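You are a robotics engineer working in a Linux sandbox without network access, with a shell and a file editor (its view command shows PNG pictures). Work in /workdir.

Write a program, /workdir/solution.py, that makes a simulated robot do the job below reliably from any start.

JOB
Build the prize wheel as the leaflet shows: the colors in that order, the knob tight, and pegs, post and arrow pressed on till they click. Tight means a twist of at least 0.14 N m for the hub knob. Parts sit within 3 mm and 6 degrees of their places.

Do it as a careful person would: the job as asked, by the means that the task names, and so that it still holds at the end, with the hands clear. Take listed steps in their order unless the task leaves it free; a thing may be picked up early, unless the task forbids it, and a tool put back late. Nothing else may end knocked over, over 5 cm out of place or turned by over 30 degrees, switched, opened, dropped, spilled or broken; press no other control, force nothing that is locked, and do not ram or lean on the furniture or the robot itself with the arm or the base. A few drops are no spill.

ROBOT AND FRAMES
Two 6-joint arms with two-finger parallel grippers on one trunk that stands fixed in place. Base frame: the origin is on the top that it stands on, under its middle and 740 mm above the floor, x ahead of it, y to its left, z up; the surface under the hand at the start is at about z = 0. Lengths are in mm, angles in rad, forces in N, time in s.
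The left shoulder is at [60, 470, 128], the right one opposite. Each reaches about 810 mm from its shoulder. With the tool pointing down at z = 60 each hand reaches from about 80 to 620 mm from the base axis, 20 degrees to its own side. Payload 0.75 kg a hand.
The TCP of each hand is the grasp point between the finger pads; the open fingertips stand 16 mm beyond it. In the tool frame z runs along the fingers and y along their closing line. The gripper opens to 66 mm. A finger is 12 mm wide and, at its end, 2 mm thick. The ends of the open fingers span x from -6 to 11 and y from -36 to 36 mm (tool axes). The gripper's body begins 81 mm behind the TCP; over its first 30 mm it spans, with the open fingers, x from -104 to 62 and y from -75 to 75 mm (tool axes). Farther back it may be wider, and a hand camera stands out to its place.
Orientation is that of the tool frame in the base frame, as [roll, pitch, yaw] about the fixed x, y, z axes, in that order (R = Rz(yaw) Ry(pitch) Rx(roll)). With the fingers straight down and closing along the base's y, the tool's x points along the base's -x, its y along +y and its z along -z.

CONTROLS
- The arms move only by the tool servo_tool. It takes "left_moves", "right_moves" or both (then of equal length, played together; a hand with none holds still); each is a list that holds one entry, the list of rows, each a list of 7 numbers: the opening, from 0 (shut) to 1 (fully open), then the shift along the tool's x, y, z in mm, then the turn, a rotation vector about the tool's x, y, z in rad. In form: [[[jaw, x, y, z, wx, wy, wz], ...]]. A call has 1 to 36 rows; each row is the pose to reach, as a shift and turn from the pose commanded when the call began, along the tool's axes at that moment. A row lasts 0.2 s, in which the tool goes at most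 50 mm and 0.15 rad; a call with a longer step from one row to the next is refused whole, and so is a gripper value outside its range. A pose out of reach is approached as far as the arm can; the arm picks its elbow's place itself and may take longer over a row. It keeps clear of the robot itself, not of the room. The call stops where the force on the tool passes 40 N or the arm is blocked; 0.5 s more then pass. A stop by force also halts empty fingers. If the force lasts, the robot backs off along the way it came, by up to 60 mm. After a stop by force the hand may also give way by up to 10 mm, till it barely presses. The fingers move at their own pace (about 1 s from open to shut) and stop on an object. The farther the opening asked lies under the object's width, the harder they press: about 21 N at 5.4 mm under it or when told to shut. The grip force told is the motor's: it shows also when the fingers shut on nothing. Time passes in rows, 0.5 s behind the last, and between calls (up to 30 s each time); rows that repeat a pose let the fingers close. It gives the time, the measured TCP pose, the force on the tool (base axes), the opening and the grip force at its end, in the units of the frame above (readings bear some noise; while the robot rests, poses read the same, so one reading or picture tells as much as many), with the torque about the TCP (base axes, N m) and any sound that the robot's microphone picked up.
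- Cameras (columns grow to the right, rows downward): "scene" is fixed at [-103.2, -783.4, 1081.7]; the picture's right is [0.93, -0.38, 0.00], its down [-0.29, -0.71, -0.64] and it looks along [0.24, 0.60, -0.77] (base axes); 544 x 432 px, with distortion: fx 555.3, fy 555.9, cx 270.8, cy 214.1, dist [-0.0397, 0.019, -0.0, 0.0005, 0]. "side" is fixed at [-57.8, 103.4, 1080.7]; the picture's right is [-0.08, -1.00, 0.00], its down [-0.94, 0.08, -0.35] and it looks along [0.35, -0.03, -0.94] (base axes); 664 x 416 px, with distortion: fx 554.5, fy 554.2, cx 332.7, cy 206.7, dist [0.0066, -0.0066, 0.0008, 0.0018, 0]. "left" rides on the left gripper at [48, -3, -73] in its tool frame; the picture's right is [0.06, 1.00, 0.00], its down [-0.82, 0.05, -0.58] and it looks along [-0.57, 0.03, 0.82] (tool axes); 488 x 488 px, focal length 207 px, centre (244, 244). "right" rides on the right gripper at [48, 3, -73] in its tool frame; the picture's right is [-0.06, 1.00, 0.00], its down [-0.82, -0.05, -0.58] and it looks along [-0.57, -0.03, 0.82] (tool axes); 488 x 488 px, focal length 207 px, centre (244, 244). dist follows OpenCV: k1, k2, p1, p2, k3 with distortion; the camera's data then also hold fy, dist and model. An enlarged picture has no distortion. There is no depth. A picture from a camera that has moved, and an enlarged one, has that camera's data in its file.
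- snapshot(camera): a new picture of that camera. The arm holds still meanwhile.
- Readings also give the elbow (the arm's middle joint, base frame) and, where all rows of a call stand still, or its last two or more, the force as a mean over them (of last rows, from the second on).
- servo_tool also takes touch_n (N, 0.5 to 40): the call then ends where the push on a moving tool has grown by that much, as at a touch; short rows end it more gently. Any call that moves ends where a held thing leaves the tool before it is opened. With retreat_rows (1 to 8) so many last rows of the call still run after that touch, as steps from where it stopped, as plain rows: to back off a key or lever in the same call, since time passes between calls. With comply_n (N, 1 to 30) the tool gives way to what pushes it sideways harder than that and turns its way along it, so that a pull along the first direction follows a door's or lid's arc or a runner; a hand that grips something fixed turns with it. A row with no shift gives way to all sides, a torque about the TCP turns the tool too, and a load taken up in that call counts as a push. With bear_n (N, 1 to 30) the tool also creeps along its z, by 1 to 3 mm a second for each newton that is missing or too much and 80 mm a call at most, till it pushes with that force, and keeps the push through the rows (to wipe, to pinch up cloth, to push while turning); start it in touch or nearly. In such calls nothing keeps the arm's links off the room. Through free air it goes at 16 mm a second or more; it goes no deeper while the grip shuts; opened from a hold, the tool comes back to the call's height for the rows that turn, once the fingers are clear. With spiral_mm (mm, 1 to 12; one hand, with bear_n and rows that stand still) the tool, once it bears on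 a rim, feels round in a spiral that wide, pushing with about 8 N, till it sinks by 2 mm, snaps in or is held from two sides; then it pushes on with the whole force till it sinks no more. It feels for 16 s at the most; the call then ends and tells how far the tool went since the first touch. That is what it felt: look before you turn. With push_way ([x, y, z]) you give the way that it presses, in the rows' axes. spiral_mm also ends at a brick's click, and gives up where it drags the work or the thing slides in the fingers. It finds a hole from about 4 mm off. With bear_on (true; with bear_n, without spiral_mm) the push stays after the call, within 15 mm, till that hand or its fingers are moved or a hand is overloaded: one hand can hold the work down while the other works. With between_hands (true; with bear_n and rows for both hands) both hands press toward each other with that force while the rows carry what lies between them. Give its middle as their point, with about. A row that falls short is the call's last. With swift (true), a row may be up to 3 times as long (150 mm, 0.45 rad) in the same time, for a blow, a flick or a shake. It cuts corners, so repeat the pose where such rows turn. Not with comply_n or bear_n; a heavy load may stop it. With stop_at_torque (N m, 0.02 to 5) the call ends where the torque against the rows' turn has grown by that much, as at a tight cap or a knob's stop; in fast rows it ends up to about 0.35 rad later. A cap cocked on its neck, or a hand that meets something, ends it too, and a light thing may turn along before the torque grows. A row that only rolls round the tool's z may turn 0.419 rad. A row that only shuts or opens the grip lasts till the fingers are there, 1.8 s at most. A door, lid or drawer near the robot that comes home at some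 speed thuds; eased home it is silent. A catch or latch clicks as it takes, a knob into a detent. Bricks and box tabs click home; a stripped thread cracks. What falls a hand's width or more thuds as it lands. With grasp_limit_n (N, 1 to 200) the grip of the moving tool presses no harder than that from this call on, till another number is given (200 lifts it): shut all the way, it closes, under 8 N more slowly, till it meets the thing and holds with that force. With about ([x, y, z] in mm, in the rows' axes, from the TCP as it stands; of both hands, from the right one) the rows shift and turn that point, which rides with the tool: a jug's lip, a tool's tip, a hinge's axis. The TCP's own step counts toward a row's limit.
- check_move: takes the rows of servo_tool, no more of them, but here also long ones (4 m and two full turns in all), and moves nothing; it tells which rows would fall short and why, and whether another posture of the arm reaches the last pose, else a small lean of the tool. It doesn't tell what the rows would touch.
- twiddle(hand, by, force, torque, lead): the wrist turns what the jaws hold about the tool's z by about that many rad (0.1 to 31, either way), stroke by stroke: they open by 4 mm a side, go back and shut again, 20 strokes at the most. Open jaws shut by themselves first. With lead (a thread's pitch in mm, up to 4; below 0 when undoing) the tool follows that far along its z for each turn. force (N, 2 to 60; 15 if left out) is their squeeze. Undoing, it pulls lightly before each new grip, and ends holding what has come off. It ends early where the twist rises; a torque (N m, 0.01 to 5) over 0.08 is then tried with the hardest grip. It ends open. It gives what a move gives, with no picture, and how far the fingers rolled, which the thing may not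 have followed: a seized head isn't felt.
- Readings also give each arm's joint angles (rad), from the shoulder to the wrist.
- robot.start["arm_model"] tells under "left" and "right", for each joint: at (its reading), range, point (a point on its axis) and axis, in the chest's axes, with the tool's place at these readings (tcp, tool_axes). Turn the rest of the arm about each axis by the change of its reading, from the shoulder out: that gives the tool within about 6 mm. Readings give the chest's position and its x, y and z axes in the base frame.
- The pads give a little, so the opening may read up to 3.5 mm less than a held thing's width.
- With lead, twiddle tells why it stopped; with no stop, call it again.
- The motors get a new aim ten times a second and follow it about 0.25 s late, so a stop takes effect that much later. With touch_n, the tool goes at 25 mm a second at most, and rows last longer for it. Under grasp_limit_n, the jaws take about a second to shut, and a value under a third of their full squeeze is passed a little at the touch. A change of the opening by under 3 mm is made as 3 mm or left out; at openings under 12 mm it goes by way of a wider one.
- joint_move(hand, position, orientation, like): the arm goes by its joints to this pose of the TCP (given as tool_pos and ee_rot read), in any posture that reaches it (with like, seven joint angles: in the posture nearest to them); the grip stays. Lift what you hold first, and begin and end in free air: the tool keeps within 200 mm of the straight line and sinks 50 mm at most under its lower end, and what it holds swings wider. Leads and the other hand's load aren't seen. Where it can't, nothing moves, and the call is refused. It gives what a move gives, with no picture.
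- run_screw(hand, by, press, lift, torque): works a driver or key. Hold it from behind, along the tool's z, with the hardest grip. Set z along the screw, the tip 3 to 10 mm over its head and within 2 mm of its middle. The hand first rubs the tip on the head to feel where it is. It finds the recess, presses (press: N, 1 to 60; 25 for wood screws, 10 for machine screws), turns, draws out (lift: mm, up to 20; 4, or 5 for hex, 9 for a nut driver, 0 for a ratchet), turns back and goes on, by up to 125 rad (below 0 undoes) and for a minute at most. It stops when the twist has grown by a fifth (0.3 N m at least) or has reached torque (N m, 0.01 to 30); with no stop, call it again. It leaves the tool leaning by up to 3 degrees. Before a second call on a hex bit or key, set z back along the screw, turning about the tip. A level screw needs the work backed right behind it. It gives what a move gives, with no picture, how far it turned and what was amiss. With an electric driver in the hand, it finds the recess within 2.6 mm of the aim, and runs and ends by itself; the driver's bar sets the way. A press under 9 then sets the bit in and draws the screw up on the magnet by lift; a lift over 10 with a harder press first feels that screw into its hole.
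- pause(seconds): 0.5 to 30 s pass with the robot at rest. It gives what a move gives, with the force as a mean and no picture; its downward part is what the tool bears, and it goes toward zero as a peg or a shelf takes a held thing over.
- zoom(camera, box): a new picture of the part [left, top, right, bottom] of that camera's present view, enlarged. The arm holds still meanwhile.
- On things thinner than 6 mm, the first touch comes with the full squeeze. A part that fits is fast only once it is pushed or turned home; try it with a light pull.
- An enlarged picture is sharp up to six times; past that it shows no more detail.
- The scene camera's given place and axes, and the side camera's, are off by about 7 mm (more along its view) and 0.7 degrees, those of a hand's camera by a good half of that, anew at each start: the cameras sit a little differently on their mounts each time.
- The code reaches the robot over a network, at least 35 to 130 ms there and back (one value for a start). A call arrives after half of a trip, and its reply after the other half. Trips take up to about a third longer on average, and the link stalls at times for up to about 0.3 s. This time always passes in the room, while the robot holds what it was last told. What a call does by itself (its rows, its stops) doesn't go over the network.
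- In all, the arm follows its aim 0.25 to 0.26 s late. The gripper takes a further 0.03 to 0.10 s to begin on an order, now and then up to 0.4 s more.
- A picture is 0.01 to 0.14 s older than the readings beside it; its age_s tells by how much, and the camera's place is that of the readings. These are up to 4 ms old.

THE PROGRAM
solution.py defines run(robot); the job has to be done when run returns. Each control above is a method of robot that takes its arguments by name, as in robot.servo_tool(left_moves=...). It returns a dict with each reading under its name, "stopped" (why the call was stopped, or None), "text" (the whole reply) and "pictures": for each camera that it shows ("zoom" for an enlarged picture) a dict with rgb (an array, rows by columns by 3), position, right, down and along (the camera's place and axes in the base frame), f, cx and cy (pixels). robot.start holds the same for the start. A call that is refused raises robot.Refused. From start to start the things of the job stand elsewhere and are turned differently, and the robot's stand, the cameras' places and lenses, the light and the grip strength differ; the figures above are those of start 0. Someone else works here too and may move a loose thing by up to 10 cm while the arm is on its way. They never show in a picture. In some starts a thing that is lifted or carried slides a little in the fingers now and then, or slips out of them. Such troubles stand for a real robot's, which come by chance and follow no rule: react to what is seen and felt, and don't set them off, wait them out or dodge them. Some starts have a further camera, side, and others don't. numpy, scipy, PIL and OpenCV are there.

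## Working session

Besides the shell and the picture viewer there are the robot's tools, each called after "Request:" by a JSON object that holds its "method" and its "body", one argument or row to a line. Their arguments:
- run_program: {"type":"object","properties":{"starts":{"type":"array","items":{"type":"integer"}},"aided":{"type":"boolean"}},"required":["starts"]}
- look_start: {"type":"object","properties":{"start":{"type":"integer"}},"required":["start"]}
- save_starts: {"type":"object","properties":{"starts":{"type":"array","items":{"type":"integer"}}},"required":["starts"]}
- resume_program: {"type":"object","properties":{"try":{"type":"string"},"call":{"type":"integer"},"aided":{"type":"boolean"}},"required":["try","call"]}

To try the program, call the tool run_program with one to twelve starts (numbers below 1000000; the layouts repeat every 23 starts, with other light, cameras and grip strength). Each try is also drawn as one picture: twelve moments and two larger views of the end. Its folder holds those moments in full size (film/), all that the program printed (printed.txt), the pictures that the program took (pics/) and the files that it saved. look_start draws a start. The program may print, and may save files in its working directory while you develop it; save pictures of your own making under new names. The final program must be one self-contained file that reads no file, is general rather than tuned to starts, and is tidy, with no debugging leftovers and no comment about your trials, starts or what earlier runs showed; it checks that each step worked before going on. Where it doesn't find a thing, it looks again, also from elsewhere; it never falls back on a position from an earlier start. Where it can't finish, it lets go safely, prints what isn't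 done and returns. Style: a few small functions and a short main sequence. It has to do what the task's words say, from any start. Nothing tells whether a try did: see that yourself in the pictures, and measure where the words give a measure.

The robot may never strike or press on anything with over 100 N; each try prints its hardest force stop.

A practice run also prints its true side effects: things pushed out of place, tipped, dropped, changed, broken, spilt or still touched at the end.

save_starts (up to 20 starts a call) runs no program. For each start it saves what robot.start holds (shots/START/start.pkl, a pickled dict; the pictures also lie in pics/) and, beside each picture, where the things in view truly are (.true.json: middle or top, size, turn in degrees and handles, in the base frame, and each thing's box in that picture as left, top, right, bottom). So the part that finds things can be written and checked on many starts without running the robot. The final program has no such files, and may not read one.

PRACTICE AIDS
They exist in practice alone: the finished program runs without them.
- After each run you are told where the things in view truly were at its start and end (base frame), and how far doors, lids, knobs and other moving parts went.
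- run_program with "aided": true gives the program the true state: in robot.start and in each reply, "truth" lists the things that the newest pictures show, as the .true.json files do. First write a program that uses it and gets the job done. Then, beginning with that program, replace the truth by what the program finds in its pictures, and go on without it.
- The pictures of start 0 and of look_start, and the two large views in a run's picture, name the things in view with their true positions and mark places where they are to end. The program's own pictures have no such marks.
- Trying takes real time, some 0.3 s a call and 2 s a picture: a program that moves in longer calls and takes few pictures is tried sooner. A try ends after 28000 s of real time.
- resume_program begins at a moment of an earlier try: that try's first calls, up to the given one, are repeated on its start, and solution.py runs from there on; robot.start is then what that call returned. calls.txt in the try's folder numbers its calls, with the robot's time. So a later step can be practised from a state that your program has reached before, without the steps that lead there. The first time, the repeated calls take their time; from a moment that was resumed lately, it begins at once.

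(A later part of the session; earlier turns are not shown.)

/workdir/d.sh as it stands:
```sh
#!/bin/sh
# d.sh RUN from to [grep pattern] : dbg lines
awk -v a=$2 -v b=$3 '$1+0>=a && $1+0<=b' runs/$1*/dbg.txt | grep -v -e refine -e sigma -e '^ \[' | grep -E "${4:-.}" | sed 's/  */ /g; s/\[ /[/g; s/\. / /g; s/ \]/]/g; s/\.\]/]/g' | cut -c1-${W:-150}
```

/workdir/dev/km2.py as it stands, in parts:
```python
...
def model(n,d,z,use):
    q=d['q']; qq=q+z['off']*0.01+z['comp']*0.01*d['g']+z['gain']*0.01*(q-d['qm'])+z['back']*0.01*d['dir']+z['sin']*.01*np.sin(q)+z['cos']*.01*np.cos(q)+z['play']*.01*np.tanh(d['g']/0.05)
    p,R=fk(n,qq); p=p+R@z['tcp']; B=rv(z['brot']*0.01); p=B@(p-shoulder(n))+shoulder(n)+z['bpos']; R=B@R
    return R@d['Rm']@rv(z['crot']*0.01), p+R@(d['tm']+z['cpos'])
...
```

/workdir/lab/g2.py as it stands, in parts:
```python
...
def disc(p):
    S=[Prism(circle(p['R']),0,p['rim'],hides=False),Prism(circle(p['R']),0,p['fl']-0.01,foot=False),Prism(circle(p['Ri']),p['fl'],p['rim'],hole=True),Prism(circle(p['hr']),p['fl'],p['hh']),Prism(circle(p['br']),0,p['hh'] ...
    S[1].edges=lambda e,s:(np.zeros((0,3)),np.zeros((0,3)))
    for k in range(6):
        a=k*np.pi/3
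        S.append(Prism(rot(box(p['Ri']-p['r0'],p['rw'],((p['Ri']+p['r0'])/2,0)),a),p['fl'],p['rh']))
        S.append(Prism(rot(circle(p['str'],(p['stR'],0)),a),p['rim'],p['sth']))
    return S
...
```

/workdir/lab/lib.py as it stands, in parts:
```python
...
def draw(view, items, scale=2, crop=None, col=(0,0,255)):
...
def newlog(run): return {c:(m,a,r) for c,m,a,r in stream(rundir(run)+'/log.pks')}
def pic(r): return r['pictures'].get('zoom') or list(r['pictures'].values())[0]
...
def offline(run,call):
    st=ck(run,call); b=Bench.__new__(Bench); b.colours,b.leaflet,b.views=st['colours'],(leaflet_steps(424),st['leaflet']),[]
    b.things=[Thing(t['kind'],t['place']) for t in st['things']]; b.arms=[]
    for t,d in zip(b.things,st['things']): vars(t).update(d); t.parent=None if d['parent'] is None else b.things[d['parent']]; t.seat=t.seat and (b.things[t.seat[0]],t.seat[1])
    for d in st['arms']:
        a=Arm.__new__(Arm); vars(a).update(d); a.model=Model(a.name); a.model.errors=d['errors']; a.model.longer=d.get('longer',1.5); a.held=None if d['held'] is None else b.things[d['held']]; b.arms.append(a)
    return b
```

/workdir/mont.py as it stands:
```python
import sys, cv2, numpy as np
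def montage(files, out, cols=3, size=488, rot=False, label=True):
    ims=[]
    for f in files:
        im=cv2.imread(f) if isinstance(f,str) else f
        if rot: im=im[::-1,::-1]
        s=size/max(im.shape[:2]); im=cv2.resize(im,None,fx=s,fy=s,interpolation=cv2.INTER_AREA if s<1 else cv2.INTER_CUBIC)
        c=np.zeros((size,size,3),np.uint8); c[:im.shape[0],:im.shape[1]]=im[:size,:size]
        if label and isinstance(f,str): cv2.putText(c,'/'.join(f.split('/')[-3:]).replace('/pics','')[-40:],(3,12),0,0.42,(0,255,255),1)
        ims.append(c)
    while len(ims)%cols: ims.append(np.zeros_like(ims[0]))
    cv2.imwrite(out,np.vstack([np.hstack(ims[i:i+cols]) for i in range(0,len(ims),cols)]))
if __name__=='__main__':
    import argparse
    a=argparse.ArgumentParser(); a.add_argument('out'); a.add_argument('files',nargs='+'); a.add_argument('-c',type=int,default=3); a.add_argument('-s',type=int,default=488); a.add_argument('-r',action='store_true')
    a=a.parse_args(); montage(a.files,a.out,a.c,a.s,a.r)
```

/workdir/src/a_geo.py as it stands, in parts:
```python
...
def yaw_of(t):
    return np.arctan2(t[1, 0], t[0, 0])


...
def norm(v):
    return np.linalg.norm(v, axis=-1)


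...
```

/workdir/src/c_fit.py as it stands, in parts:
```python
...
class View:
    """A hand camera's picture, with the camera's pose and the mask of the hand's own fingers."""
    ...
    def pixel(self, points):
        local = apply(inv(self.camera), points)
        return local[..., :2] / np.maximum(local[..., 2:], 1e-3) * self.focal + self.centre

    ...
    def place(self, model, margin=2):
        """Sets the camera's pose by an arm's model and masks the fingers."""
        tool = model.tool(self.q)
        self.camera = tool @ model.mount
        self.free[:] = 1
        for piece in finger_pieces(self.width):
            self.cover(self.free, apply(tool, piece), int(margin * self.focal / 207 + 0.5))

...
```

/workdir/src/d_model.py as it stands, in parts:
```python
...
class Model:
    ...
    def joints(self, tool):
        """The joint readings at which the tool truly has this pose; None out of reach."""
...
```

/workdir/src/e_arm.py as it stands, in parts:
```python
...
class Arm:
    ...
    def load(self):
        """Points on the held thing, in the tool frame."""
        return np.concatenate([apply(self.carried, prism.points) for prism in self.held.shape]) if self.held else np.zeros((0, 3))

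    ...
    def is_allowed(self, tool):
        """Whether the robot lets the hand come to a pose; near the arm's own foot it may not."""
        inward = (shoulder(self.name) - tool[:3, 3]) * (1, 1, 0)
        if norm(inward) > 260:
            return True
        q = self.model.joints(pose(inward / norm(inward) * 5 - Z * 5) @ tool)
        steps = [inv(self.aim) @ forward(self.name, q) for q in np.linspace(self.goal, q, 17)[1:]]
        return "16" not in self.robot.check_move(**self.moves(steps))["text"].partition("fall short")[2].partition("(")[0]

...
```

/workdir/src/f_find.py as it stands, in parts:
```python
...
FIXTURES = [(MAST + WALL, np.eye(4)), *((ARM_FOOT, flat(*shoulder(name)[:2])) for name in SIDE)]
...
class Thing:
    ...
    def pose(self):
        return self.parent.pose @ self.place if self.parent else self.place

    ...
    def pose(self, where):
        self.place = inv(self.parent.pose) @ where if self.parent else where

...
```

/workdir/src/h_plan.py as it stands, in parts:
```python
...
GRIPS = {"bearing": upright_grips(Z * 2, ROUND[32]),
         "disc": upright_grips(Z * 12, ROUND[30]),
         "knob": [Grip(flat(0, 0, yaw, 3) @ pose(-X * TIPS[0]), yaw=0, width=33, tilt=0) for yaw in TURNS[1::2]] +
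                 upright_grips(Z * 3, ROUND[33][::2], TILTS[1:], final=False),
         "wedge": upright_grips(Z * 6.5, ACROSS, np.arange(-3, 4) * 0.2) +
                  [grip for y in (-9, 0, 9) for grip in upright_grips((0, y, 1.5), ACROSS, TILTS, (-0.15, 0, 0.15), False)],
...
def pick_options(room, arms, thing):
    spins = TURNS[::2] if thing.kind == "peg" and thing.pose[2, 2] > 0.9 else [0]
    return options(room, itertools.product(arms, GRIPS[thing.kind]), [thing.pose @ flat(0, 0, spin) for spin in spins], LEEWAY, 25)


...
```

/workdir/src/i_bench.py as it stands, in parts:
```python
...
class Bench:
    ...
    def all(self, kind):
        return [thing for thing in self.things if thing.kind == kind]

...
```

```bash
cd /workdir/lab && cat > q8.py <<'EOF'
from lib import *
run=sys.argv[1]; a,b=int(sys.argv[2]),int(sys.argv[3])
log=newlog(run)
for c in range(a,b):
    m,ar,r=log[c]
    if 'truth' not in r or m!='servo_tool': continue
    T=r['truth']; T=T['things'] if isinstance(T,dict) else T
    n=[k for k in ar if k.endswith('_moves')][0][:-6]
    tp=np.array(r[n+'_tool_pos'])
    pegs=[t for t in T if 'peg' in t['name']]; disc=[t for t in T if 'disc' in t['name']]
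    p=min(pegs,key=lambda t:norm(np.array(t['centre'])-tp)) if pegs else None
    print(c,n[0],len(ar[n+'_moves'][0]),'tool',tp.round(1),'w',r[n+'_gripper_width'],'g',r[n+'_grip_force'],'peg',p and (p['centre'],p['tilt']),'disc',disc and (disc[0]['centre'],disc[0]['yaw'],disc[0]['tilt']),r.get('heard') or '')
EOF
python3 q8.py 038_start28 834 905; W=120 ../d.sh 038_start28 780 905 'plan|hold' 2>/dev/null; cd ..;  W=120 ./d.sh 038_start28 780 905 'plan|hold'
```

```text
834 r 2 tool [226.3 -73.1  83. ] w 11.5 g 28.0 peg ([227.0, -69.0, 65.0], 2) disc ([316.0, -30.0, 45.0], -97.0, 0) 
835 r 2 tool [226.4 -72.8  83.3] w 11.5 g 28.0 peg ([228.0, -69.0, 65.0], 2) disc ([316.0, -30.0, 45.0], -97.0, 0) 
836 r 8 tool [227.1 -73.   77.6] w 11.5 g 27.9 peg ([228.0, -69.0, 59.0], 7) disc ([316.0, -31.0, 45.0], -96.0, 2) 
837 r 4 tool [227.2 -73.1  77.3] w 11.5 g 28.0 peg ([229.0, -69.0, 59.0], 7) disc ([316.0, -31.0, 45.0], -96.0, 2) 
838 r 4 tool [227.2 -73.4  76.7] w 11.5 g 27.7 peg ([228.0, -69.0, 58.0], 7) disc ([316.0, -31.0, 45.0], -96.0, 2) 
839 r 4 tool [227.2 -73.6  76. ] w 11.5 g 28.1 peg ([229.0, -70.0, 58.0], 7) disc ([316.0, -31.0, 45.0], -96.0, 2) 
840 r 4 tool [227.1 -74.6  74. ] w 11.5 g 28.0 peg ([229.0, -71.0, 56.0], 10) disc ([316.0, -31.0, 45.0], -95.0, 2) 
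841 r 4 tool [226.7 -73.9  73.6] w 11.5 g 27.8 peg ([228.0, -70.0, 55.0], 10) disc ([316.0, -31.0, 45.0], -96.0, 2) 
842 r 4 tool [226.6 -74.1  73.2] w 11.5 g 28.1 peg ([228.0, -70.0, 55.0], 12) disc ([316.0, -31.0, 45.0], -96.0, 2) 
843 r 4 tool [226.4 -74.1  72.9] w 11.5 g 28.0 peg ([228.0, -70.0, 55.0], 13) disc ([316.0, -31.0, 45.0], -96.0, 2) 
844 r 4 tool [225.7 -74.1  70.8] w 11.5 g 27.8 peg ([228.0, -70.0, 55.0], 14) disc ([316.0, -31.0, 45.0], -96.0, 2) 
845 r 4 tool [224.1 -76.7  59.9] w 11.0 g 27.5 peg ([229.0, -71.0, 54.0], 9) disc ([316.0, -31.0, 45.0], -95.0, 2) 
846 r 4 tool [224.  -77.1  60.4] w 11.0 g 28.2 peg ([230.0, -71.0, 55.0], 8) disc ([316.0, -31.0, 45.0], -94.0, 2) 
847 r 13 tool [224.3 -75.4 137.2] w 11.0 g 28.6 peg ([230.0, -68.0, 133.0], 7) disc ([316.0, -30.0, 45.0], -94.0, 0) 
850 r 14 tool [218.5 -78.1  92.4] w 11.0 g 28.2 peg ([226.0, -74.0, 91.0], 27) disc ([316.0, -30.0, 45.0], -94.0, 0) 
853 r 6 tool [218.  -79.   81.4] w 11.0 g 28.3 peg ([226.0, -75.0, 79.0], 27) disc ([316.0, -30.0, 45.0], -94.0, 0) 
854 r 7 tool [217.9 -78.8  76.8] w 11.0 g 27.8 peg ([226.0, -75.0, 75.0], 26) disc ([316.0, -30.0, 45.0], -94.0, 0) 
855 r 2 tool [218.1 -78.2  79.1] w 11.0 g 28.2 peg ([226.0, -74.0, 77.0], 27) disc ([316.0, -30.0, 45.0], -94.0, 0) 
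856 r 2 tool [218.5 -76.9  83.4] w 11.0 g 28.3 peg ([226.0, -73.0, 82.0], 28) disc ([316.0, -30.0, 45.0], -94.0, 0) 
857 r 2 tool [217.9 -75.   84.2] w 11.0 g 27.8 peg ([225.0, -71.0, 83.0], 29) disc ([316.0, -30.0, 45.0], -94.0, 0) 
858 r 2 tool [217.5 -75.1  83.1] w 11.0 g 28.4 peg ([225.0, -71.0, 81.0], 28) disc ([316.0, -30.0, 45.0], -94.0, 0) 
859 r 2 tool [218.1 -75.9  82.5] w 11.0 g 27.8 peg ([226.0, -72.0, 81.0], 28) disc ([316.0, -30.0, 45.0], -94.0, 0) 
860 r 2 tool [218.1 -76.   82.6] w 11.0 g 27.9 peg ([226.0, -72.0, 81.0], 28) disc ([316.0, -30.0, 45.0], -94.0, 0) 
861 r 9 tool [218.5 -77.2  75.4] w 11.0 g 27.5 peg ([226.0, -73.0, 74.0], 28) disc ([316.0, -30.0, 45.0], -94.0, 0) 
862 r 4 tool [218.6 -77.4  75.2] w 11.0 g 27.9 peg ([226.0, -74.0, 73.0], 28) disc ([316.0, -30.0, 45.0], -94.0, 0) 
863 r 4 tool [217.6 -77.   73. ] w 11.0 g 28.2 peg ([225.0, -73.0, 71.0], 27) disc ([316.0, -30.0, 45.0], -94.0, 0) 
864 r 4 tool [217.2 -77.7  70.3] w 11.0 g 27.6 peg ([225.0, -74.0, 68.0], 27) disc ([316.0, -30.0, 45.0], -94.0, 0) 
865 r 4 tool [217.5 -79.   63.6] w 11.0 g 28.2 peg ([225.0, -75.0, 62.0], 26) disc ([316.0, -30.0, 45.0], -94.0, 0) 
866 r 4 tool [218.4 -78.6  67.9] w 11.0 g 27.8 peg ([226.0, -75.0, 66.0], 27) disc ([316.0, -30.0, 45.0], -94.0, 0) 
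867 r 14 tool [219.5 -81.5 164.2] w 11.0 g 28.4 peg ([226.0, -76.0, 163.0], 27) disc ([316.0, -30.0, 45.0], -94.0, 0) 
870 r 12 tool [219.3 -79.6  91.9] w 11.0 g 28.0 peg ([227.0, -76.0, 90.0], 27) disc ([316.0, -30.0, 45.0], -94.0, 0) 
873 r 6 tool [218.  -79.8  82.1] w 11.0 g 28.3 peg ([226.0, -76.0, 80.0], 27) disc ([316.0, -30.0, 45.0], -94.0, 0) 
874 r 7 tool [218.1 -79.9  77.3] w 11.0 g 28.0 peg ([226.0, -76.0, 75.0], 27) disc ([316.0, -30.0, 45.0], -94.0, 0) 
875 r 2 tool [218.  -79.2  79.5] w 11.0 g 28.0 peg ([225.0, -75.0, 78.0], 28) disc ([316.0, -30.0, 45.0], -94.0, 0) 
876 r 2 tool [217.7 -77.2  82.5] w 11.0 g 28.1 peg ([225.0, -73.0, 81.0], 29) disc ([316.0, -30.0, 45.0], -94.0, 0) 
877 r 9 tool [217.6 -78.1  73.5] w 11.0 g 27.5 peg ([225.0, -74.0, 72.0], 28) disc ([316.0, -30.0, 45.0], -94.0, 0) 
878 r 4 tool [217.6 -78.1  73.2] w 11.0 g 28.2 peg ([225.0, -74.0, 71.0], 28) disc ([316.0, -30.0, 45.0], -94.0, 0) 
879 r 4 tool [217.2 -78.2  71.1] w 11.0 g 28.1 peg ([225.0, -74.0, 69.0], 27) disc ([316.0, -30.0, 45.0], -94.0, 0) 
880 r 4 tool [216.7 -78.8  66.2] w 11.0 g 28.7 peg ([224.0, -75.0, 64.0], 27) disc ([316.0, -30.0, 45.0], -94.0, 0) 
881 r 4 tool [216.1 -79.5  60.7] w 11.0 g 27.6 peg ([224.0, -76.0, 58.0], 26) disc ([316.0, -31.0, 45.0], -94.0, 1) 
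882 r 4 tool [217.2 -79.2  64.5] w 11.0 g 28.3 peg ([225.0, -76.0, 63.0], 27) disc ([316.0, -30.0, 45.0], -94.0, 0) 
883 r 14 tool [219.8 -81.6 164.1] w 11.0 g 28.3 peg ([226.0, -76.0, 163.0], 27) disc ([316.0, -30.0, 45.0], -94.0, 0) 
886 r 11 tool [227.1 -77.5  91. ] w 11.0 g 27.7 peg ([234.0, -72.0, 88.0], 22) disc ([316.0, -30.0, 45.0], -94.0, 0) 
889 r 6 tool [224.3 -78.3  79.7] w 11.0 g 27.7 peg ([231.0, -74.0, 77.0], 22) disc ([316.0, -30.0, 45.0], -94.0, 0) 
890 r 7 tool [224.1 -79.1  73.4] w 11.0 g 27.9 peg ([231.0, -75.0, 71.0], 22) disc ([316.0, -30.0, 45.0], -94.0, 0) 
891 r 2 tool [224.6 -78.2  75.6] w 11.0 g 28.0 peg ([232.0, -74.0, 73.0], 23) disc ([316.0, -30.0, 45.0], -94.0, 0) 
892 r 2 tool [224.9 -76.7  78.5] w 11.0 g 27.8 peg ([232.0, -72.0, 76.0], 24) disc ([316.0, -30.0, 45.0], -94.0, 0) 
893 r 2 tool [224.9 -76.6  78.7] w 11.0 g 27.8 peg ([232.0, -72.0, 76.0], 24) disc ([316.0, -30.0, 45.0], -94.0, 0) 
894 r 2 tool [224.9 -76.4  78.9] w 11.0 g 28.0 peg ([232.0, -72.0, 76.0], 24) disc ([316.0, -30.0, 45.0], -94.0, 0) 
895 r 2 tool [225.  -76.6  78.2] w 11.0 g 27.7 peg ([232.0, -72.0, 76.0], 24) disc ([316.0, -30.0, 45.0], -94.0, 0) 
896 r 2 tool [225.5 -78.3  77.1] w 11.0 g 27.8 peg ([233.0, -74.0, 75.0], 23) disc ([316.0, -30.0, 45.0], -94.0, 0) 
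897 r 2 tool [225.3 -77.9  77.4] w 11.0 g 27.7 peg ([233.0, -73.0, 75.0], 23) disc ([316.0, -30.0, 45.0], -94.0, 0) 
898 r 2 tool [225. -77.  78.] w 11.0 g 27.4 peg ([232.0, -72.0, 76.0], 23) disc ([316.0, -30.0, 45.0], -94.0, 0) 
899 r 8 tool [224.8 -77.5  71. ] w 11.0 g 27.6 peg ([232.0, -73.0, 68.0], 23) disc ([316.0, -30.0, 45.0], -94.0, 0) 
900 r 4 tool [224.8 -77.6  70.8] w 11.0 g 27.8 peg ([232.0, -73.0, 68.0], 23) disc ([316.0, -30.0, 45.0], -94.0, 0) 
901 r 4 tool [224.5 -78.5  68.3] w 11.0 g 28.1 peg ([232.0, -74.0, 65.0], 22) disc ([316.0, -30.0, 45.0], -94.0, 0) 
902 r 4 tool [223.5 -78.8  64.4] w 11.0 g 27.9 peg ([231.0, -74.0, 61.0], 22) disc ([316.0, -31.0, 45.0], -94.0, 2) 
903 r 4 tool [223.3 -78.3  63.9] w 11.0 g 28.0 peg ([230.0, -74.0, 61.0], 22) disc ([316.0, -31.0, 45.0], -94.0, 2) 
904 r 4 tool [222.8 -78.4  62.8] w 11.0 g 28.0 peg ([230.0, -74.0, 60.0], 20) disc ([316.0, -31.0, 45.0], -94.0, 2) 
 787 hold peg 71 1.0 [0.09 0.65 -0.68 0 -0 -0.01] 11.5 
 789 hold peg 72 1.0 [-0.57 0.65 0.78 -0 -0 0] 11.5 
 792 hold peg 71 1.0 [-0.51 0.67 0.45 -0 -0 0] 11.5 
 811 hold peg 71 1.0 [-0.53 0.87 0.5 -0 -0 0] 11.5 
 814 hold peg 71 1.0 [-0.56 0.87 0.35 0 -0 0.01] 11.5 
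 824 hold peg 72 1.0 [-0.62 0.87 0.57 -0 -0 0.01] 11.5 
 827 hold peg 69 1.0 [-0.69 0.86 0.46 -0 -0 0.01] 11.5 
 848 hold peg 105 0.82 [2.42 1.39 -2 -0.01 0.34 0.02] 11.0 SLID
 851 hold peg 85 0.88 [-1.12 0.41 1.13 -0 -0 0.01] 11.0 
 868 hold peg 102 0.8 [-1.3 0.43 1.23 -0 -0 -0.01] 11.0 
 871 hold peg 87 0.91 [-1.56 0.5 1.14 -0 -0 -0.01] 11.0 
 884 hold peg 106 0.88 [-1.93 -0.59 -4.72 -0.01 -0.08 0.06] 11.0 SLID
 887 hold peg 108 0.95 [-2.01 0.54 0.97 -0 -0 0.02] 11.0 
```

```bash
cd /workdir && for r in 037_start0 037_start8 037_start9 038_start24 038_start26 038_start28 038_start33; do echo $r; W=110 ./d.sh $r 0 9999 'SLID'; done; W=170 ./d.sh 038_start26 400 9999 'plan|TROUBLE|hemmed' | tail -14
```

```text
037_start0
1060 hold arrow 198 0.9 [-3.99 -0 -1.25 0 -0.66 0] 15.6 SLID
037_start8
037_start9
038_start24
038_start26
038_start28
 848 hold peg 105 0.82 [2.42 1.39 -2 -0.01 0.34 0.02] 11.0 SLID
 884 hold peg 106 0.88 [-1.93 -0.59 -4.72 -0.01 -0.08 0.06] 11.0 SLID
 991 hold peg 82 0.98 [-6.7 0.31 -2.7 0 0.1 -0.04] 11.2 SLID
1014 hold peg 71 0.92 [-1.52 0.5 -6.34 0 -0.04 0] 11.0 SLID
038_start33
 365 hold disc 413 0.97 [1.17 -0.07 6.1 0 0.01 -0.01] 29.6 SLID
1085 hold peg 52 1.0 [5.36 -0.03 -16.42 0 -0.81 0] 11.5 SLID
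1877 hold arrow 174 0.77 [-2.44 0.95 -6.85 -0.01 -0.84 -0.02] 15.5 SLID
1884 hold arrow 124 0.72 [2.25 0.11 6.65 0 0.83 -0.01] 15.5 SLID
 413 plan orange wedge left 10 0.6 
 442 plan purple wedge right 1 3.9 
 476 plan blue wedge right 10 0.9 
 515 TROUBLE no hand can take the green wedge
 543 TROUBLE no hand can take the green wedge
 567 TROUBLE no hand can take the green wedge
 594 TROUBLE no hand can take the green wedge
 621 TROUBLE no hand can take the green wedge
 648 TROUBLE no hand can take the green wedge
 674 TROUBLE no hand can take the green wedge
 698 TROUBLE no hand can take the green wedge
```

```bash
cd /workdir/lab && python3 q8.py 038_start33 1030 1086 | awk '$3!=2' | cut -c1-150; cd ..;  W=120 ./d.sh 038_start33 1010 1090 'plan|hold|locate'
```

```text
1031 r 6 tool [ 340.3 -121.1   65.5] w 11.8 g 32.5 peg ([342.0, -111.0, 67.0], 0) disc ([340.0, -15.0, 45.0], 30.0, 0) 
1033 r 8 tool [ 339.5 -121.6   61.3] w 11.8 g 32.7 peg ([341.0, -112.0, 63.0], 1) disc ([340.0, -15.0, 45.0], 30.0, 0) 
1034 r 4 tool [ 339.4 -121.5   60.9] w 11.8 g 32.9 peg ([341.0, -112.0, 62.0], 1) disc ([340.0, -15.0, 45.0], 30.0, 1) 
1035 r 4 tool [ 339.6 -121.4   58.7] w 11.8 g 32.7 peg ([341.0, -112.0, 60.0], 1) disc ([340.0, -15.0, 45.0], 31.0, 2) 
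1036 r 4 tool [ 339.8 -121.4   58.5] w 11.8 g 33.1 peg ([342.0, -112.0, 60.0], 1) disc ([340.0, -15.0, 45.0], 31.0, 2) 
1037 r 4 tool [ 339.9 -121.4   58.3] w 11.8 g 32.6 peg ([342.0, -112.0, 60.0], 1) disc ([340.0, -15.0, 45.0], 31.0, 2) 
1038 r 4 tool [ 340.  -121.4   57.9] w 11.8 g 32.7 peg ([342.0, -112.0, 60.0], 1) disc ([340.0, -15.0, 45.0], 31.0, 2) 
1039 r 4 tool [ 340.  -123.5   52. ] w 11.5 g 32.9 peg ([342.0, -113.0, 56.0], 28) disc ([340.0, -15.0, 45.0], 30.0, 2) 
1040 r 4 tool [ 340.7 -124.3   49. ] w 11.5 g 32.7 peg ([343.0, -114.0, 55.0], 36) disc ([340.0, -15.0, 45.0], 30.0, 2) 
1041 r 4 tool [ 339.8 -124.5   49.8] w 11.5 g 32.8 peg ([342.0, -114.0, 55.0], 36) disc ([340.0, -15.0, 45.0], 29.0, 2) 
1042 r 13 tool [ 341.4 -119.7  130.1] w 11.5 g 33.1 peg ([341.0, -111.0, 137.0], 37) disc ([340.0, -15.0, 45.0], 28.0, 0) 
1045 r 10 tool [ 336.6 -121.7   72.9] w 11.5 g 33.2 peg ([339.0, -112.0, 79.0], 36) disc ([340.0, -15.0, 45.0], 28.0, 0) 
1048 r 5 tool [ 336.3 -121.7   65.6] w 11.5 g 33.2 peg ([338.0, -112.0, 71.0], 35) disc ([340.0, -15.0, 45.0], 28.0, 0) 
1056 r 8 tool [ 336.4 -121.4   60. ] w 11.5 g 33.2 peg ([339.0, -111.0, 65.0], 35) disc ([340.0, -15.0, 45.0], 28.0, 0) 
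1057 r 4 tool [ 336.3 -121.8   58. ] w 11.5 g 33.3 peg ([338.0, -112.0, 63.0], 35) disc ([340.0, -15.0, 45.0], 28.0, 1) 
1058 r 4 tool [ 335.9 -122.2   56.6] w 11.5 g 32.6 peg ([338.0, -112.0, 62.0], 35) disc ([340.0, -15.0, 45.0], 28.0, 2) 
1059 r 4 tool [ 336.1 -122.3   56.2] w 11.5 g 33.2 peg ([338.0, -112.0, 61.0], 35) disc ([340.0, -15.0, 45.0], 28.0, 2) 
1060 r 4 tool [ 337.  -123.3   55.1] w 11.5 g 32.7 peg ([339.0, -113.0, 60.0], 35) disc ([340.0, -15.0, 45.0], 28.0, 2) 
1061 r 4 tool [ 337.2 -124.4   50.6] w 11.5 g 33.1 peg ([339.0, -114.0, 56.0], 34) disc ([340.0, -15.0, 45.0], 28.0, 2) 
1062 r 4 tool [ 336.9 -125.7   47. ] w 11.5 g 32.7 peg ([339.0, -116.0, 54.0], 46) disc ([340.0, -15.0, 45.0], 27.0, 2) 
1063 r 4 tool [ 337.  -125.8   47.2] w 11.5 g 33.5 peg ([339.0, -116.0, 54.0], 47) disc ([340.0, -15.0, 45.0], 27.0, 2) 
1064 r 12 tool [ 339.1 -121.   126.2] w 11.5 g 33.1 peg ([339.0, -112.0, 134.0], 47) disc ([340.0, -15.0, 45.0], 26.0, 0) 
1067 r 11 tool [ 332.7 -122.6   72.2] w 11.5 g 33.0 peg ([336.0, -113.0, 81.0], 50) disc ([340.0, -15.0, 45.0], 26.0, 0) 
1070 r 6 tool [ 333.6 -122.    64.9] w 11.5 g 32.8 peg ([337.0, -112.0, 73.0], 50) disc ([340.0, -15.0, 45.0], 26.0, 0) 
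1075 r 9 tool [ 332.7 -122.1   55.3] w 11.5 g 32.9 peg ([336.0, -112.0, 64.0], 50) disc ([340.0, -15.0, 45.0], 26.0, 0) 
1076 r 4 tool [ 332.6 -122.5   54.1] w 11.5 g 33.0 peg ([336.0, -113.0, 62.0], 50) disc ([340.0, -15.0, 45.0], 26.0, 1) 
1077 r 4 tool [ 332.3 -122.6   53. ] w 11.5 g 33.1 peg ([336.0, -113.0, 61.0], 50) disc ([340.0, -15.0, 45.0], 26.0, 2) 
1078 r 4 tool [ 332.4 -122.6   52.7] w 11.5 g 33.0 peg ([336.0, -113.0, 61.0], 50) disc ([340.0, -15.0, 45.0], 26.0, 2) 
1079 r 4 tool [ 332.9 -122.6   52.4] w 11.5 g 32.7 peg ([337.0, -113.0, 61.0], 50) disc ([340.0, -15.0, 45.0], 26.0, 2) 
1080 r 4 tool [ 333.1 -122.8   52.1] w 11.5 g 32.7 peg ([337.0, -113.0, 61.0], 51) disc ([340.0, -15.0, 45.0], 26.0, 2) 
1081 r 4 tool [ 333.3 -123.7   50.5] w 11.5 g 32.9 peg ([337.0, -114.0, 60.0], 58) disc ([340.0, -15.0, 45.0], 26.0, 2) 
1082 r 4 tool [ 333.7 -126.7   41.1] w 11.5 g 32.7 peg ([339.0, -118.0, 53.0], 101) disc ([340.0, -15.0, 45.0], 25.0, 2) 
1083 r 4 tool [ 331.4 -124.2   42. ] w 11.5 g 32.7 peg ([336.0, -116.0, 54.0], 102) disc ([340.0, -15.0, 45.0], 24.0, 2) 
1084 r 13 tool [ 334.1 -119.8  134.4] w 11.5 g 32.3 peg ([336.0, -113.0, 148.0], 102) disc ([340.0, -15.0, 45.0], 24.0, 0) 
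1011 plan peg right 35 2.3 
1024 hold peg 31 1.0 [0.07 0.04 -0.98 -0 -0 0.01] 11.8 
1026 hold peg 33 1.0 [-0.42 -0.05 -0.09 -0 -0 -0] 11.8 
1027 locate disc 268 0.87 [-1.07 -2.53 1.23 -0 -0 0.02]
1029 hold peg 33 1.0 [-0.4 0.01 -0.14 -0 -0 0] 11.8 
1030 locate disc 373 0.86 [0.03 -0.3 1.3 0 -0 -0]
1043 hold peg 29 0.91 [1.44 -0.5 0.96 -0 0.01 -0.01] 11.5 
1044 locate disc 269 0.88 [0.36 0.74 0.94 0 -0 -0.04]
1046 hold peg 29 0.97 [0.67 -0.29 1.27 -0 0.02 0] 11.5 
1047 locate disc 371 0.86 [-0.14 0.19 1.05 -0 -0 -0]
1065 hold peg 34 0.97 [1.91 -0.24 -0.39 0 -0.02 0.01] 11.5 
1066 locate disc 261 0.85 [-0.32 -0.23 1.02 0 -0 -0.04]
1068 hold peg 32 0.89 [1.72 -0.37 -0.27 0 -0.02 0.03] 11.5 
1069 locate disc 362 0.84 [0.11 0.24 0.98 -0 0 0]
1085 hold peg 52 1.0 [5.36 -0.03 -16.42 0 -0.81 0] 11.5 SLID
```

```bash
cd /workdir/lab && cat > q9.py <<'EOF'
from lib import *
b=offline('038_start26',515)
th=[t for t in b.all('wedge') if not t.parent and t.colour=='green'][0]
print(th.pose[:3,3],yaw_of(th.pose))
for t in b.things:
    if norm(t.middle-th.middle)<150: print(t,t.middle)
room=b.room(th)
o=pick_options(room,b.arms,th)
print(len(o))
for (arm,g),(c,w) in o.items():
    tool=w@g.tool
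    print(arm.name,GRIPS['wedge'].index(g),round(c,1),tool[:3,3].round(0),tool[:3,2].round(2),arm.model.joints(tool).round(2))
print(FIXTURES)
EOF
python3 q9.py; grep -n "FIXTURES\|ARM_FOOT" ../src/*.py | head; cd ..; W=400 ./d.sh 038_start26 505 516 'TEXT' | head -8
```

```text
[ 142.712 -359.858    0.099] 1.3716668041218463
green wedge [ 142.702 -359.907    7.099]
peg [ 169.816 -225.423    6.932]
14
right 13 2.8 [ 154. -362.   21.] [-0.55  0.11 -0.83] [ 0.43 -0.03  2.55  0.32  1.14  0.39]
right 20 4.1 [ 153. -359.   23.] [-0.27 -0.09 -0.96] [ 0.76 -0.22  2.61  0.09  1.01 -2.25]
right 26 1.0 [ 157. -360.   24.] [-0.5  -0.03 -0.87] [ 0.57 -0.05  2.52  0.22  1.14 -2.49]
right 32 1.4 [ 160. -361.   23.] [-0.69  0.03 -0.72] [ 0.44  0.13  2.43  0.29  1.29 -2.65]
right 33 3.0 [ 160. -363.   19.] [-0.67  0.13 -0.73] [ 0.36  0.11  2.48  0.34  1.24 -2.83]
right 40 1.9 [ 159. -361.   22.] [-0.27 -0.09 -0.96] [ 0.73 -0.2   2.6   0.09  1.    0.87]
right 44 4.0 [ 162. -366.   20.] [-0.44  0.22 -0.87] [ 0.34 -0.13  2.62  0.37  1.05  0.22]
right 45 0.9 [ 162. -364.   16.] [-0.47  0.09 -0.88] [ 0.45 -0.07  2.57  0.29  1.07  0.43]
right 46 0.7 [ 162. -362.   20.] [-0.5  -0.03 -0.87] [ 0.55 -0.03  2.51  0.21  1.14  0.63]
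right 68 4.0 [ 148. -358.   24.] [-0.5  -0.03 -0.87] [ 0.6  -0.07  2.54  0.23  1.14 -2.48]
right 74 3.4 [ 151. -359.   23.] [-0.69  0.03 -0.72] [ 0.46  0.11  2.46  0.3   1.28 -2.64]
right 75 5.1 [ 151. -362.   19.] [-0.67  0.13 -0.73] [ 0.38  0.09  2.51  0.35  1.22 -2.83]
right 88 2.7 [ 154. -360.   20.] [-0.5  -0.03 -0.87] [ 0.58 -0.05  2.53  0.22  1.13  0.65]
right 116 3.4 [ 142. -358.   23.] [-0.69  0.03 -0.72] [ 0.48  0.1   2.49  0.32  1.26 -2.63]
[([<lib.Prism object at 0x7f58163d6c50>, <lib.Prism object at 0x7f58163d6ba0>, <lib.Prism object at 0x7f58163d6af0>, <lib.Prism object at 0x7f58163d64c0>], array([[1., 0., 0., 0.],
       [0., 1., 0., 0.],
       [0., 0., 1., 0.],
       [0., 0., 0., 1.]])), ([<lib.Prism object at 0x7f58163d6a40>, <lib.Prism object at 0x7f58163d6830>, <lib.Prism object at 0x7f58163d6780>], array([[  1.,   0.,   0.,  60.],
       [  0.,   1.,   0., 470.],
       [  0.,   0.,   1.,   0.],
       [  0.,   0.,   0.,   1.]])), ([<lib.Prism object at 0x7f58163d6a40>, <lib.Prism object at 0x7f58163d6830>, <lib.Prism object at 0x7f58163d6780>], array([[   1.,    0.,    0.,   60.],
       [   0.,    1.,    0., -470.],
       [   0.,    0.,    1.,    0.],
       [   0.,    0.,    0.,    1.]]))]
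../src/f_find.py:9:ARM_FOOT = [Prism(circle(104), 0, 30), Prism(circle(80), 30, 150), Prism(circle(50), 150, 300)]
../src/f_find.py:11:FIXTURES = [(MAST + WALL, np.eye(4)), *((ARM_FOOT, flat(*shoulder(name)[:2])) for name in SIDE)]
../src/i_bench.py:16:        return FIXTURES + [thing.solid for thing in self.things if thing not in without]
../src/i_bench.py:125:            things += search(bench.views, kind, FIXTURES + [thing.solid for thing in things], PARTS[kind], least=0.5)
../src/j_hands.py:10:    return [solid for solid in bench.solids(thing, *without)[len(FIXTURES):] if norm(solid[1][:2, 3] - thing.middle[:2]) < 220]
```

```bash
cd /workdir/lab && cat > q10.py <<'EOF'
from lib import *
log=newlog('038_start26')
n=0
for c in range(495,516):
    m,a,r=log[c]
    if m=='check_move':
        print(c,a[list(a)[0]][0][-1][0],r['text'][:420].replace('\n',' / '))
    else: print(c,m)
EOF
python3 q10.py | cut -c1-450 | head -24; python3 - <<'EOF'
import json,glob
for f in sorted(glob.glob('/workdir/shots/*/')):
    js=glob.glob(f+'**/*scene*.true.json',recursive=True)
    if not js: continue
    T=json.load(open(js[0])); T=T['things'] if isinstance(T,dict) else T
    out=[]
    for t in T:
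        c=t.get('centre') or t.get('middle')
        d=min(((c[0]-60)**2+(abs(c[1])-470)**2)**.5,9999)
        if d<200: out.append('%s %d (%d,%d) yaw %s'%(t['name'],d,c[0],c[1],t.get('yaw')))
    print(f.split('/')[-2],out)
EOF
```

```text
495 servo_tool
496 servo_tool
497 servo_tool
498 servo_tool
499 servo_tool
500 servo_tool
501 zoom
502 0.85 right hand would fall short: row 16 (row 16: the arm would meet the robot's body; short by 15.0 mm and 0.105 rad; no clear posture reaches the last pose from here)
503 0.85 right hand would fall short: row 16 (row 16: the arm would meet the robot's body; short by 21.0 mm and 0.017 rad; no clear posture reaches the last pose from here; it does with the tool turned by [-0.506, 0.105, 0.105] rad about the base axes)
504 0.85 right hand would fall short: row 16 (row 16: the arm would meet the robot's body; short by 12.0 mm and 0.017 rad; no clear posture reaches the last pose from here; it does with the tool turned by [-0.454, 0.122, 0.227] rad about the base axes)
505 0.85 right hand would fall short: row 16 (row 16: the arm would meet the robot's body; short by 6.0 mm and 0.017 rad; no clear posture reaches the last pose from here; it does with the tool turned by [-0.192, 0.07, 0.175] rad about the base axes)
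506 0.85 right hand would fall short: row 16 (row 16: the arm would meet the robot's body; short by 10.0 mm and 0.017 rad; no clear posture reaches the last pose from here; it does with the tool turned by [-0.105, 0.209, 0.122] rad about the base axes)
507 0.85 right hand would fall short: row 16 (row 16: the arm would meet the robot's body; short by 16.0 mm and 0.105 rad; no clear posture reaches the last pose from here; it does with the tool turned by [-0.506, 0.105, 0.105] rad about the base axes)
508 0.85 right hand would fall short: row 16 (row 16: the arm would meet the robot's body; short by 17.0 mm and 0.122 rad; no clear posture reaches the last pose from here; it does with the tool turned by [-0.262, 0.401, 0.209] rad about the base axes)
509 0.85 right hand would fall short: row 16 (row 16: the arm would meet the robot's body; short by 13.0 mm and 0.087 rad; no clear posture reaches the last pose from here; it does with the tool turned by [-0.454, 0.087, 0.244] rad about the base axes)
510 0.85 right hand would fall short: row 16 (row 16: the arm would meet the robot's body; short by 7.0 mm and 0.052 rad; no clear posture reaches the last pose from here; it does with the tool turned by [-0.227, 0.052, 0.122] rad about the base axes)
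511 0.85 right hand would fall short: row 16 (row 16: the arm would meet the robot's body; short by 18.0 mm and 0.017 rad; no clear posture reaches the last pose from here)
512 0.85 right hand would fall short: row 16 (row 16: the arm would meet the robot's body; short by 12.0 mm and 0.035 rad; no clear posture reaches the last pose from here; it does with the tool turned by [-0.384, 0.122, 0.349] rad about the base axes)
513 0.85 right hand would fall short: row 16 (row 16: the arm would meet the robot's body; short by 17.0 mm and 0.035 rad; no clear posture reaches the last pose from here; it does with the tool turned by [-0.209, 0.419, 0.244] rad about the base axes)
514 0.85 right hand would fall short: row 16 (row 16: the arm would meet the robot's body; short by 13.0 mm and 0.087 rad; no clear posture reaches the last pose from here)
515 0.85 right hand would fall short: row 16 (row 16: the arm would meet the robot's body; short by 17.0 mm and 0.035 rad; no clear posture reaches the last pose from here)
0 ['hub knob 191 (117,287) yaw -166.0']
1 ['thrust bearing 198 (57,272) yaw -15.0', 'red wedge 148 (105,-328) yaw -76.0', 'hub knob 195 (229,371) yaw -89.0']
10 ['thrust bearing 199 (251,411) yaw 55.0', 'yellow wedge 132 (37,-340) yaw 167.0']
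11 ['wheel peg 153 (154,-349) yaw -44.0']
2 ['purple wedge 176 (44,-294) yaw 102.0', 'wheel peg 151 (203,419) yaw 32.0']
3 ['green wedge 140 (144,-358) yaw 169.0']
4 ['red wedge 178 (126,-304) yaw 180.0', 'hub knob 196 (94,276) yaw -82.0']
5 ['red wedge 194 (252,-436) yaw 72.0', 'hub knob 133 (83,338) yaw 153.0']
6 ['thrust bearing 155 (76,315) yaw -163.0', 'red wedge 199 (177,-309) yaw 90.0']
7 ['wheel peg 130 (116,-352) yaw 101.0']
8 []
9 ['red wedge 143 (74,-327) yaw 45.0', 'orange wedge 189 (236,-400) yaw -154.0']
```

```bash
cd /workdir/lab && cat > q11.py <<'EOF'
from lib import *
log=newlog('038_start26')
b=offline('038_start26',515)
ims=[]
for c in range(20,160):
    m,a,r=log[c]
    if m=='snapshot' and a['camera']=='right':
        v=View(pic(r),'right',66); v.place(b.arms[1].model)
        px=v.pixel(np.array([[110,-400,0.]]))[0]
        if (px>60).all() and (px<430).all():
            im=draw(v,[FIXTURES[2]],scale=2); ims.append(cv2.getRectSubPix(im,(600,600),tuple(px*2)))
print(len(ims))
s=log[0][2]['pictures']['scene']['rgb'][...,::-1]
ims=ims[:2]+[cv2.resize(np.ascontiguousarray(s[200:432,200:432]),(600,600),interpolation=cv2.INTER_CUBIC)]
cv2.imwrite('../tmp/a.png',np.hstack(ims))
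EOF
python3 q11.py
```

```text
0
```

View /workdir/tmp/a.png

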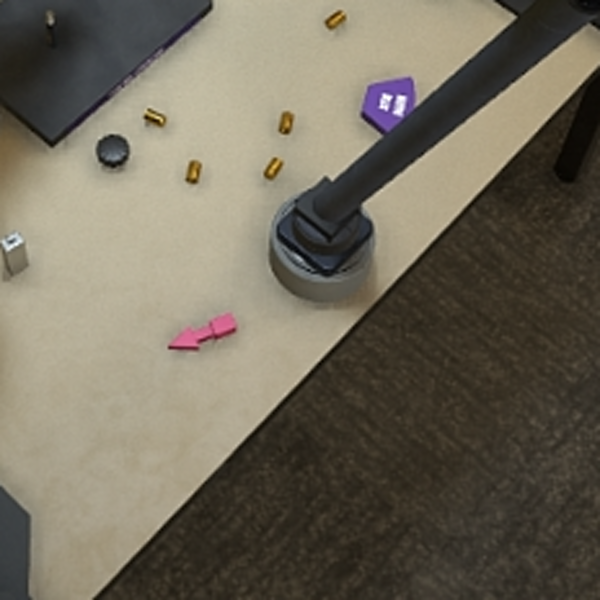

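```bash
cd /workdir && ./d.sh 038_start26 0 400 'CHECKPOINT'; cat src/a_geo.py | sed -n 1,109p | grep -n "^def \|^class \|^[A-Z_]* =" ; sed -n 1,75p src/f_find.py
```

```text
 71 CHECKPOINT known cpu 204
 100 CHECKPOINT bearing cpu 208
 132 CHECKPOINT disc cpu 212
 165 CHECKPOINT knob cpu 216
 299 CHECKPOINT knob cpu 219
 330 CHECKPOINT yellow wedge cpu 222
 394 CHECKPOINT red wedge cpu 230
14:class Trouble(Exception):
18:class Hemmed(Trouble):
22:def pose(place=(0, 0, 0), turn=(0, 0, 0)):
29:def inv(t):
33:def turn_of(t):
37:def yaw_of(t):
41:def flat(x, y, yaw=0.0, z=0.0):
45:def apply(t, points):
49:def nudge(t, step):
56:def gap(a, b):
61:def raised(t, height):
65:def wrap(angle, period=2 * np.pi):
69:def norm(v):
73:def cheapest(option):
79:SIDE = {"left": 1, "right": -1}
81:LIMITS = np.array([[-3.05, -1.81, 0.03, -3.05, -1.83, -3.05], [3.05, 1.22, 3.10, 3.05, 2.19, 3.05]])
82:FLANGE = pose(turn=Y * np.pi / 2)
83:DOWN = pose(turn=Y * np.pi)
84:CAMERA = {"left": pose((47.7, -2.9, -72.6), (-0.4903, -0.4619, 1.4598)),
88:def shoulder(name):
92:def forward(name, q):
97:def backward(name, t):


# ---------------------------------------------------------------- finding things on the table

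HUES = {"red": 357, "orange": 22, "yellow": 47, "green": 138, "blue": 218, "purple": 268}
PINK, BRASS = 343, 40
TABLE = np.array([[-40.0, -600], [680, 600]])
MAST = [Prism(circle(54), 0, 70), Prism(circle(36), 70, 150), Prism(circle(22), 150, 900)]
ARM_FOOT = [Prism(circle(104), 0, 30), Prism(circle(80), 30, 150), Prism(circle(50), 150, 300)]
WALL = [Prism(box(20, 1500, (790, 0)), 0, 900)]
FIXTURES = [(MAST + WALL, np.eye(4)), *((ARM_FOOT, flat(*shoulder(name)[:2])) for name in SIDE)]
# how a kind lies on the table, the usual way first: its pose, the height of its outline, the period of its turn, a step of that
RESTS = {"base": [(np.eye(4), PLATE_TOP, 2 * np.pi, 0.07)], "disc": [(np.eye(4), RIM_TOP, SIXTH, 0.07)],
         "wedge": [(np.eye(4), 14, 2 * np.pi, 0.15)], "arrow": [(np.eye(4), 9, 2 * np.pi, 0.15)],
         "knob": [(np.eye(4), 20, 1, 1)], "bearing": [(np.eye(4), 12, 1, 1)],
         "peg": [(LYING, 6.5, np.pi, 0.27), (np.eye(4), 20, 1, 1)],
         "post": [(np.eye(4), 54.5, np.pi, 0.27), (pose((0, 31, 6.9), X * np.pi / 2), 13.8, np.pi, 0.15),
                  (pose((-31, 0, 9.65), Y * np.pi / 2), 19.3, np.pi, 0.15)]}


def usual_rest(kind):
    return RESTS[kind][0][0]


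class Thing:
    """A part. Once it is mounted on a parent, its place counts in that parent's frame."""

    def __init__(self, kind, where, rest=None):
        self.kind, self.shape, self.place, self.rest = kind, SHAPES[kind], where, rest
        self.parent = self.colour = self.hue = self.seat = None
        self.tight = self.in_the_way = False
        self.share, self.thread, self.tries, self.troubles, self.shunned = 1.0, 0.0, 0, 0, []

    def __str__(self):
        return f"{self.colour} {self.kind}" if self.colour else self.kind

    @property
    def pose(self):
        return self.parent.pose @ self.place if self.parent else self.place

    @pose.setter
    def pose(self, where):
        self.place = inv(self.parent.pose) @ where if self.parent else where

    @property
    def levelled(self):
        """Its pose, set truly on the table unless it lies on something else."""
        if self.rest is None:
            return self.pose
        where = self.pose @ inv(self.rest)
        return flat(*where[:2, 3], yaw_of(where)) @ self.rest

    @property
    def solid(self):
        return self.shape, self.pose

    @property
    def middle(self):
        return apply(self.pose, extent(self.kind)[0])


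def extent(kind):
    """The middle of a kind's shape, and its length from corner to corner."""
    points = np.concatenate([prism.points for prism in SHAPES[kind]])
    return (points.min(0) + points.max(0)) / 2, norm(points.max(0) - points.min(0))


def hue_gap(hue, other):
    return abs(wrap(hue - other, 360))


def same_hue(hue, other):
    """Whether two hues may be of one thing; a shadow shifts the cool ones more."""
    return hue_gap(hue, other) < (20 if hue_gap(other, 20) < 45 else 36)
```

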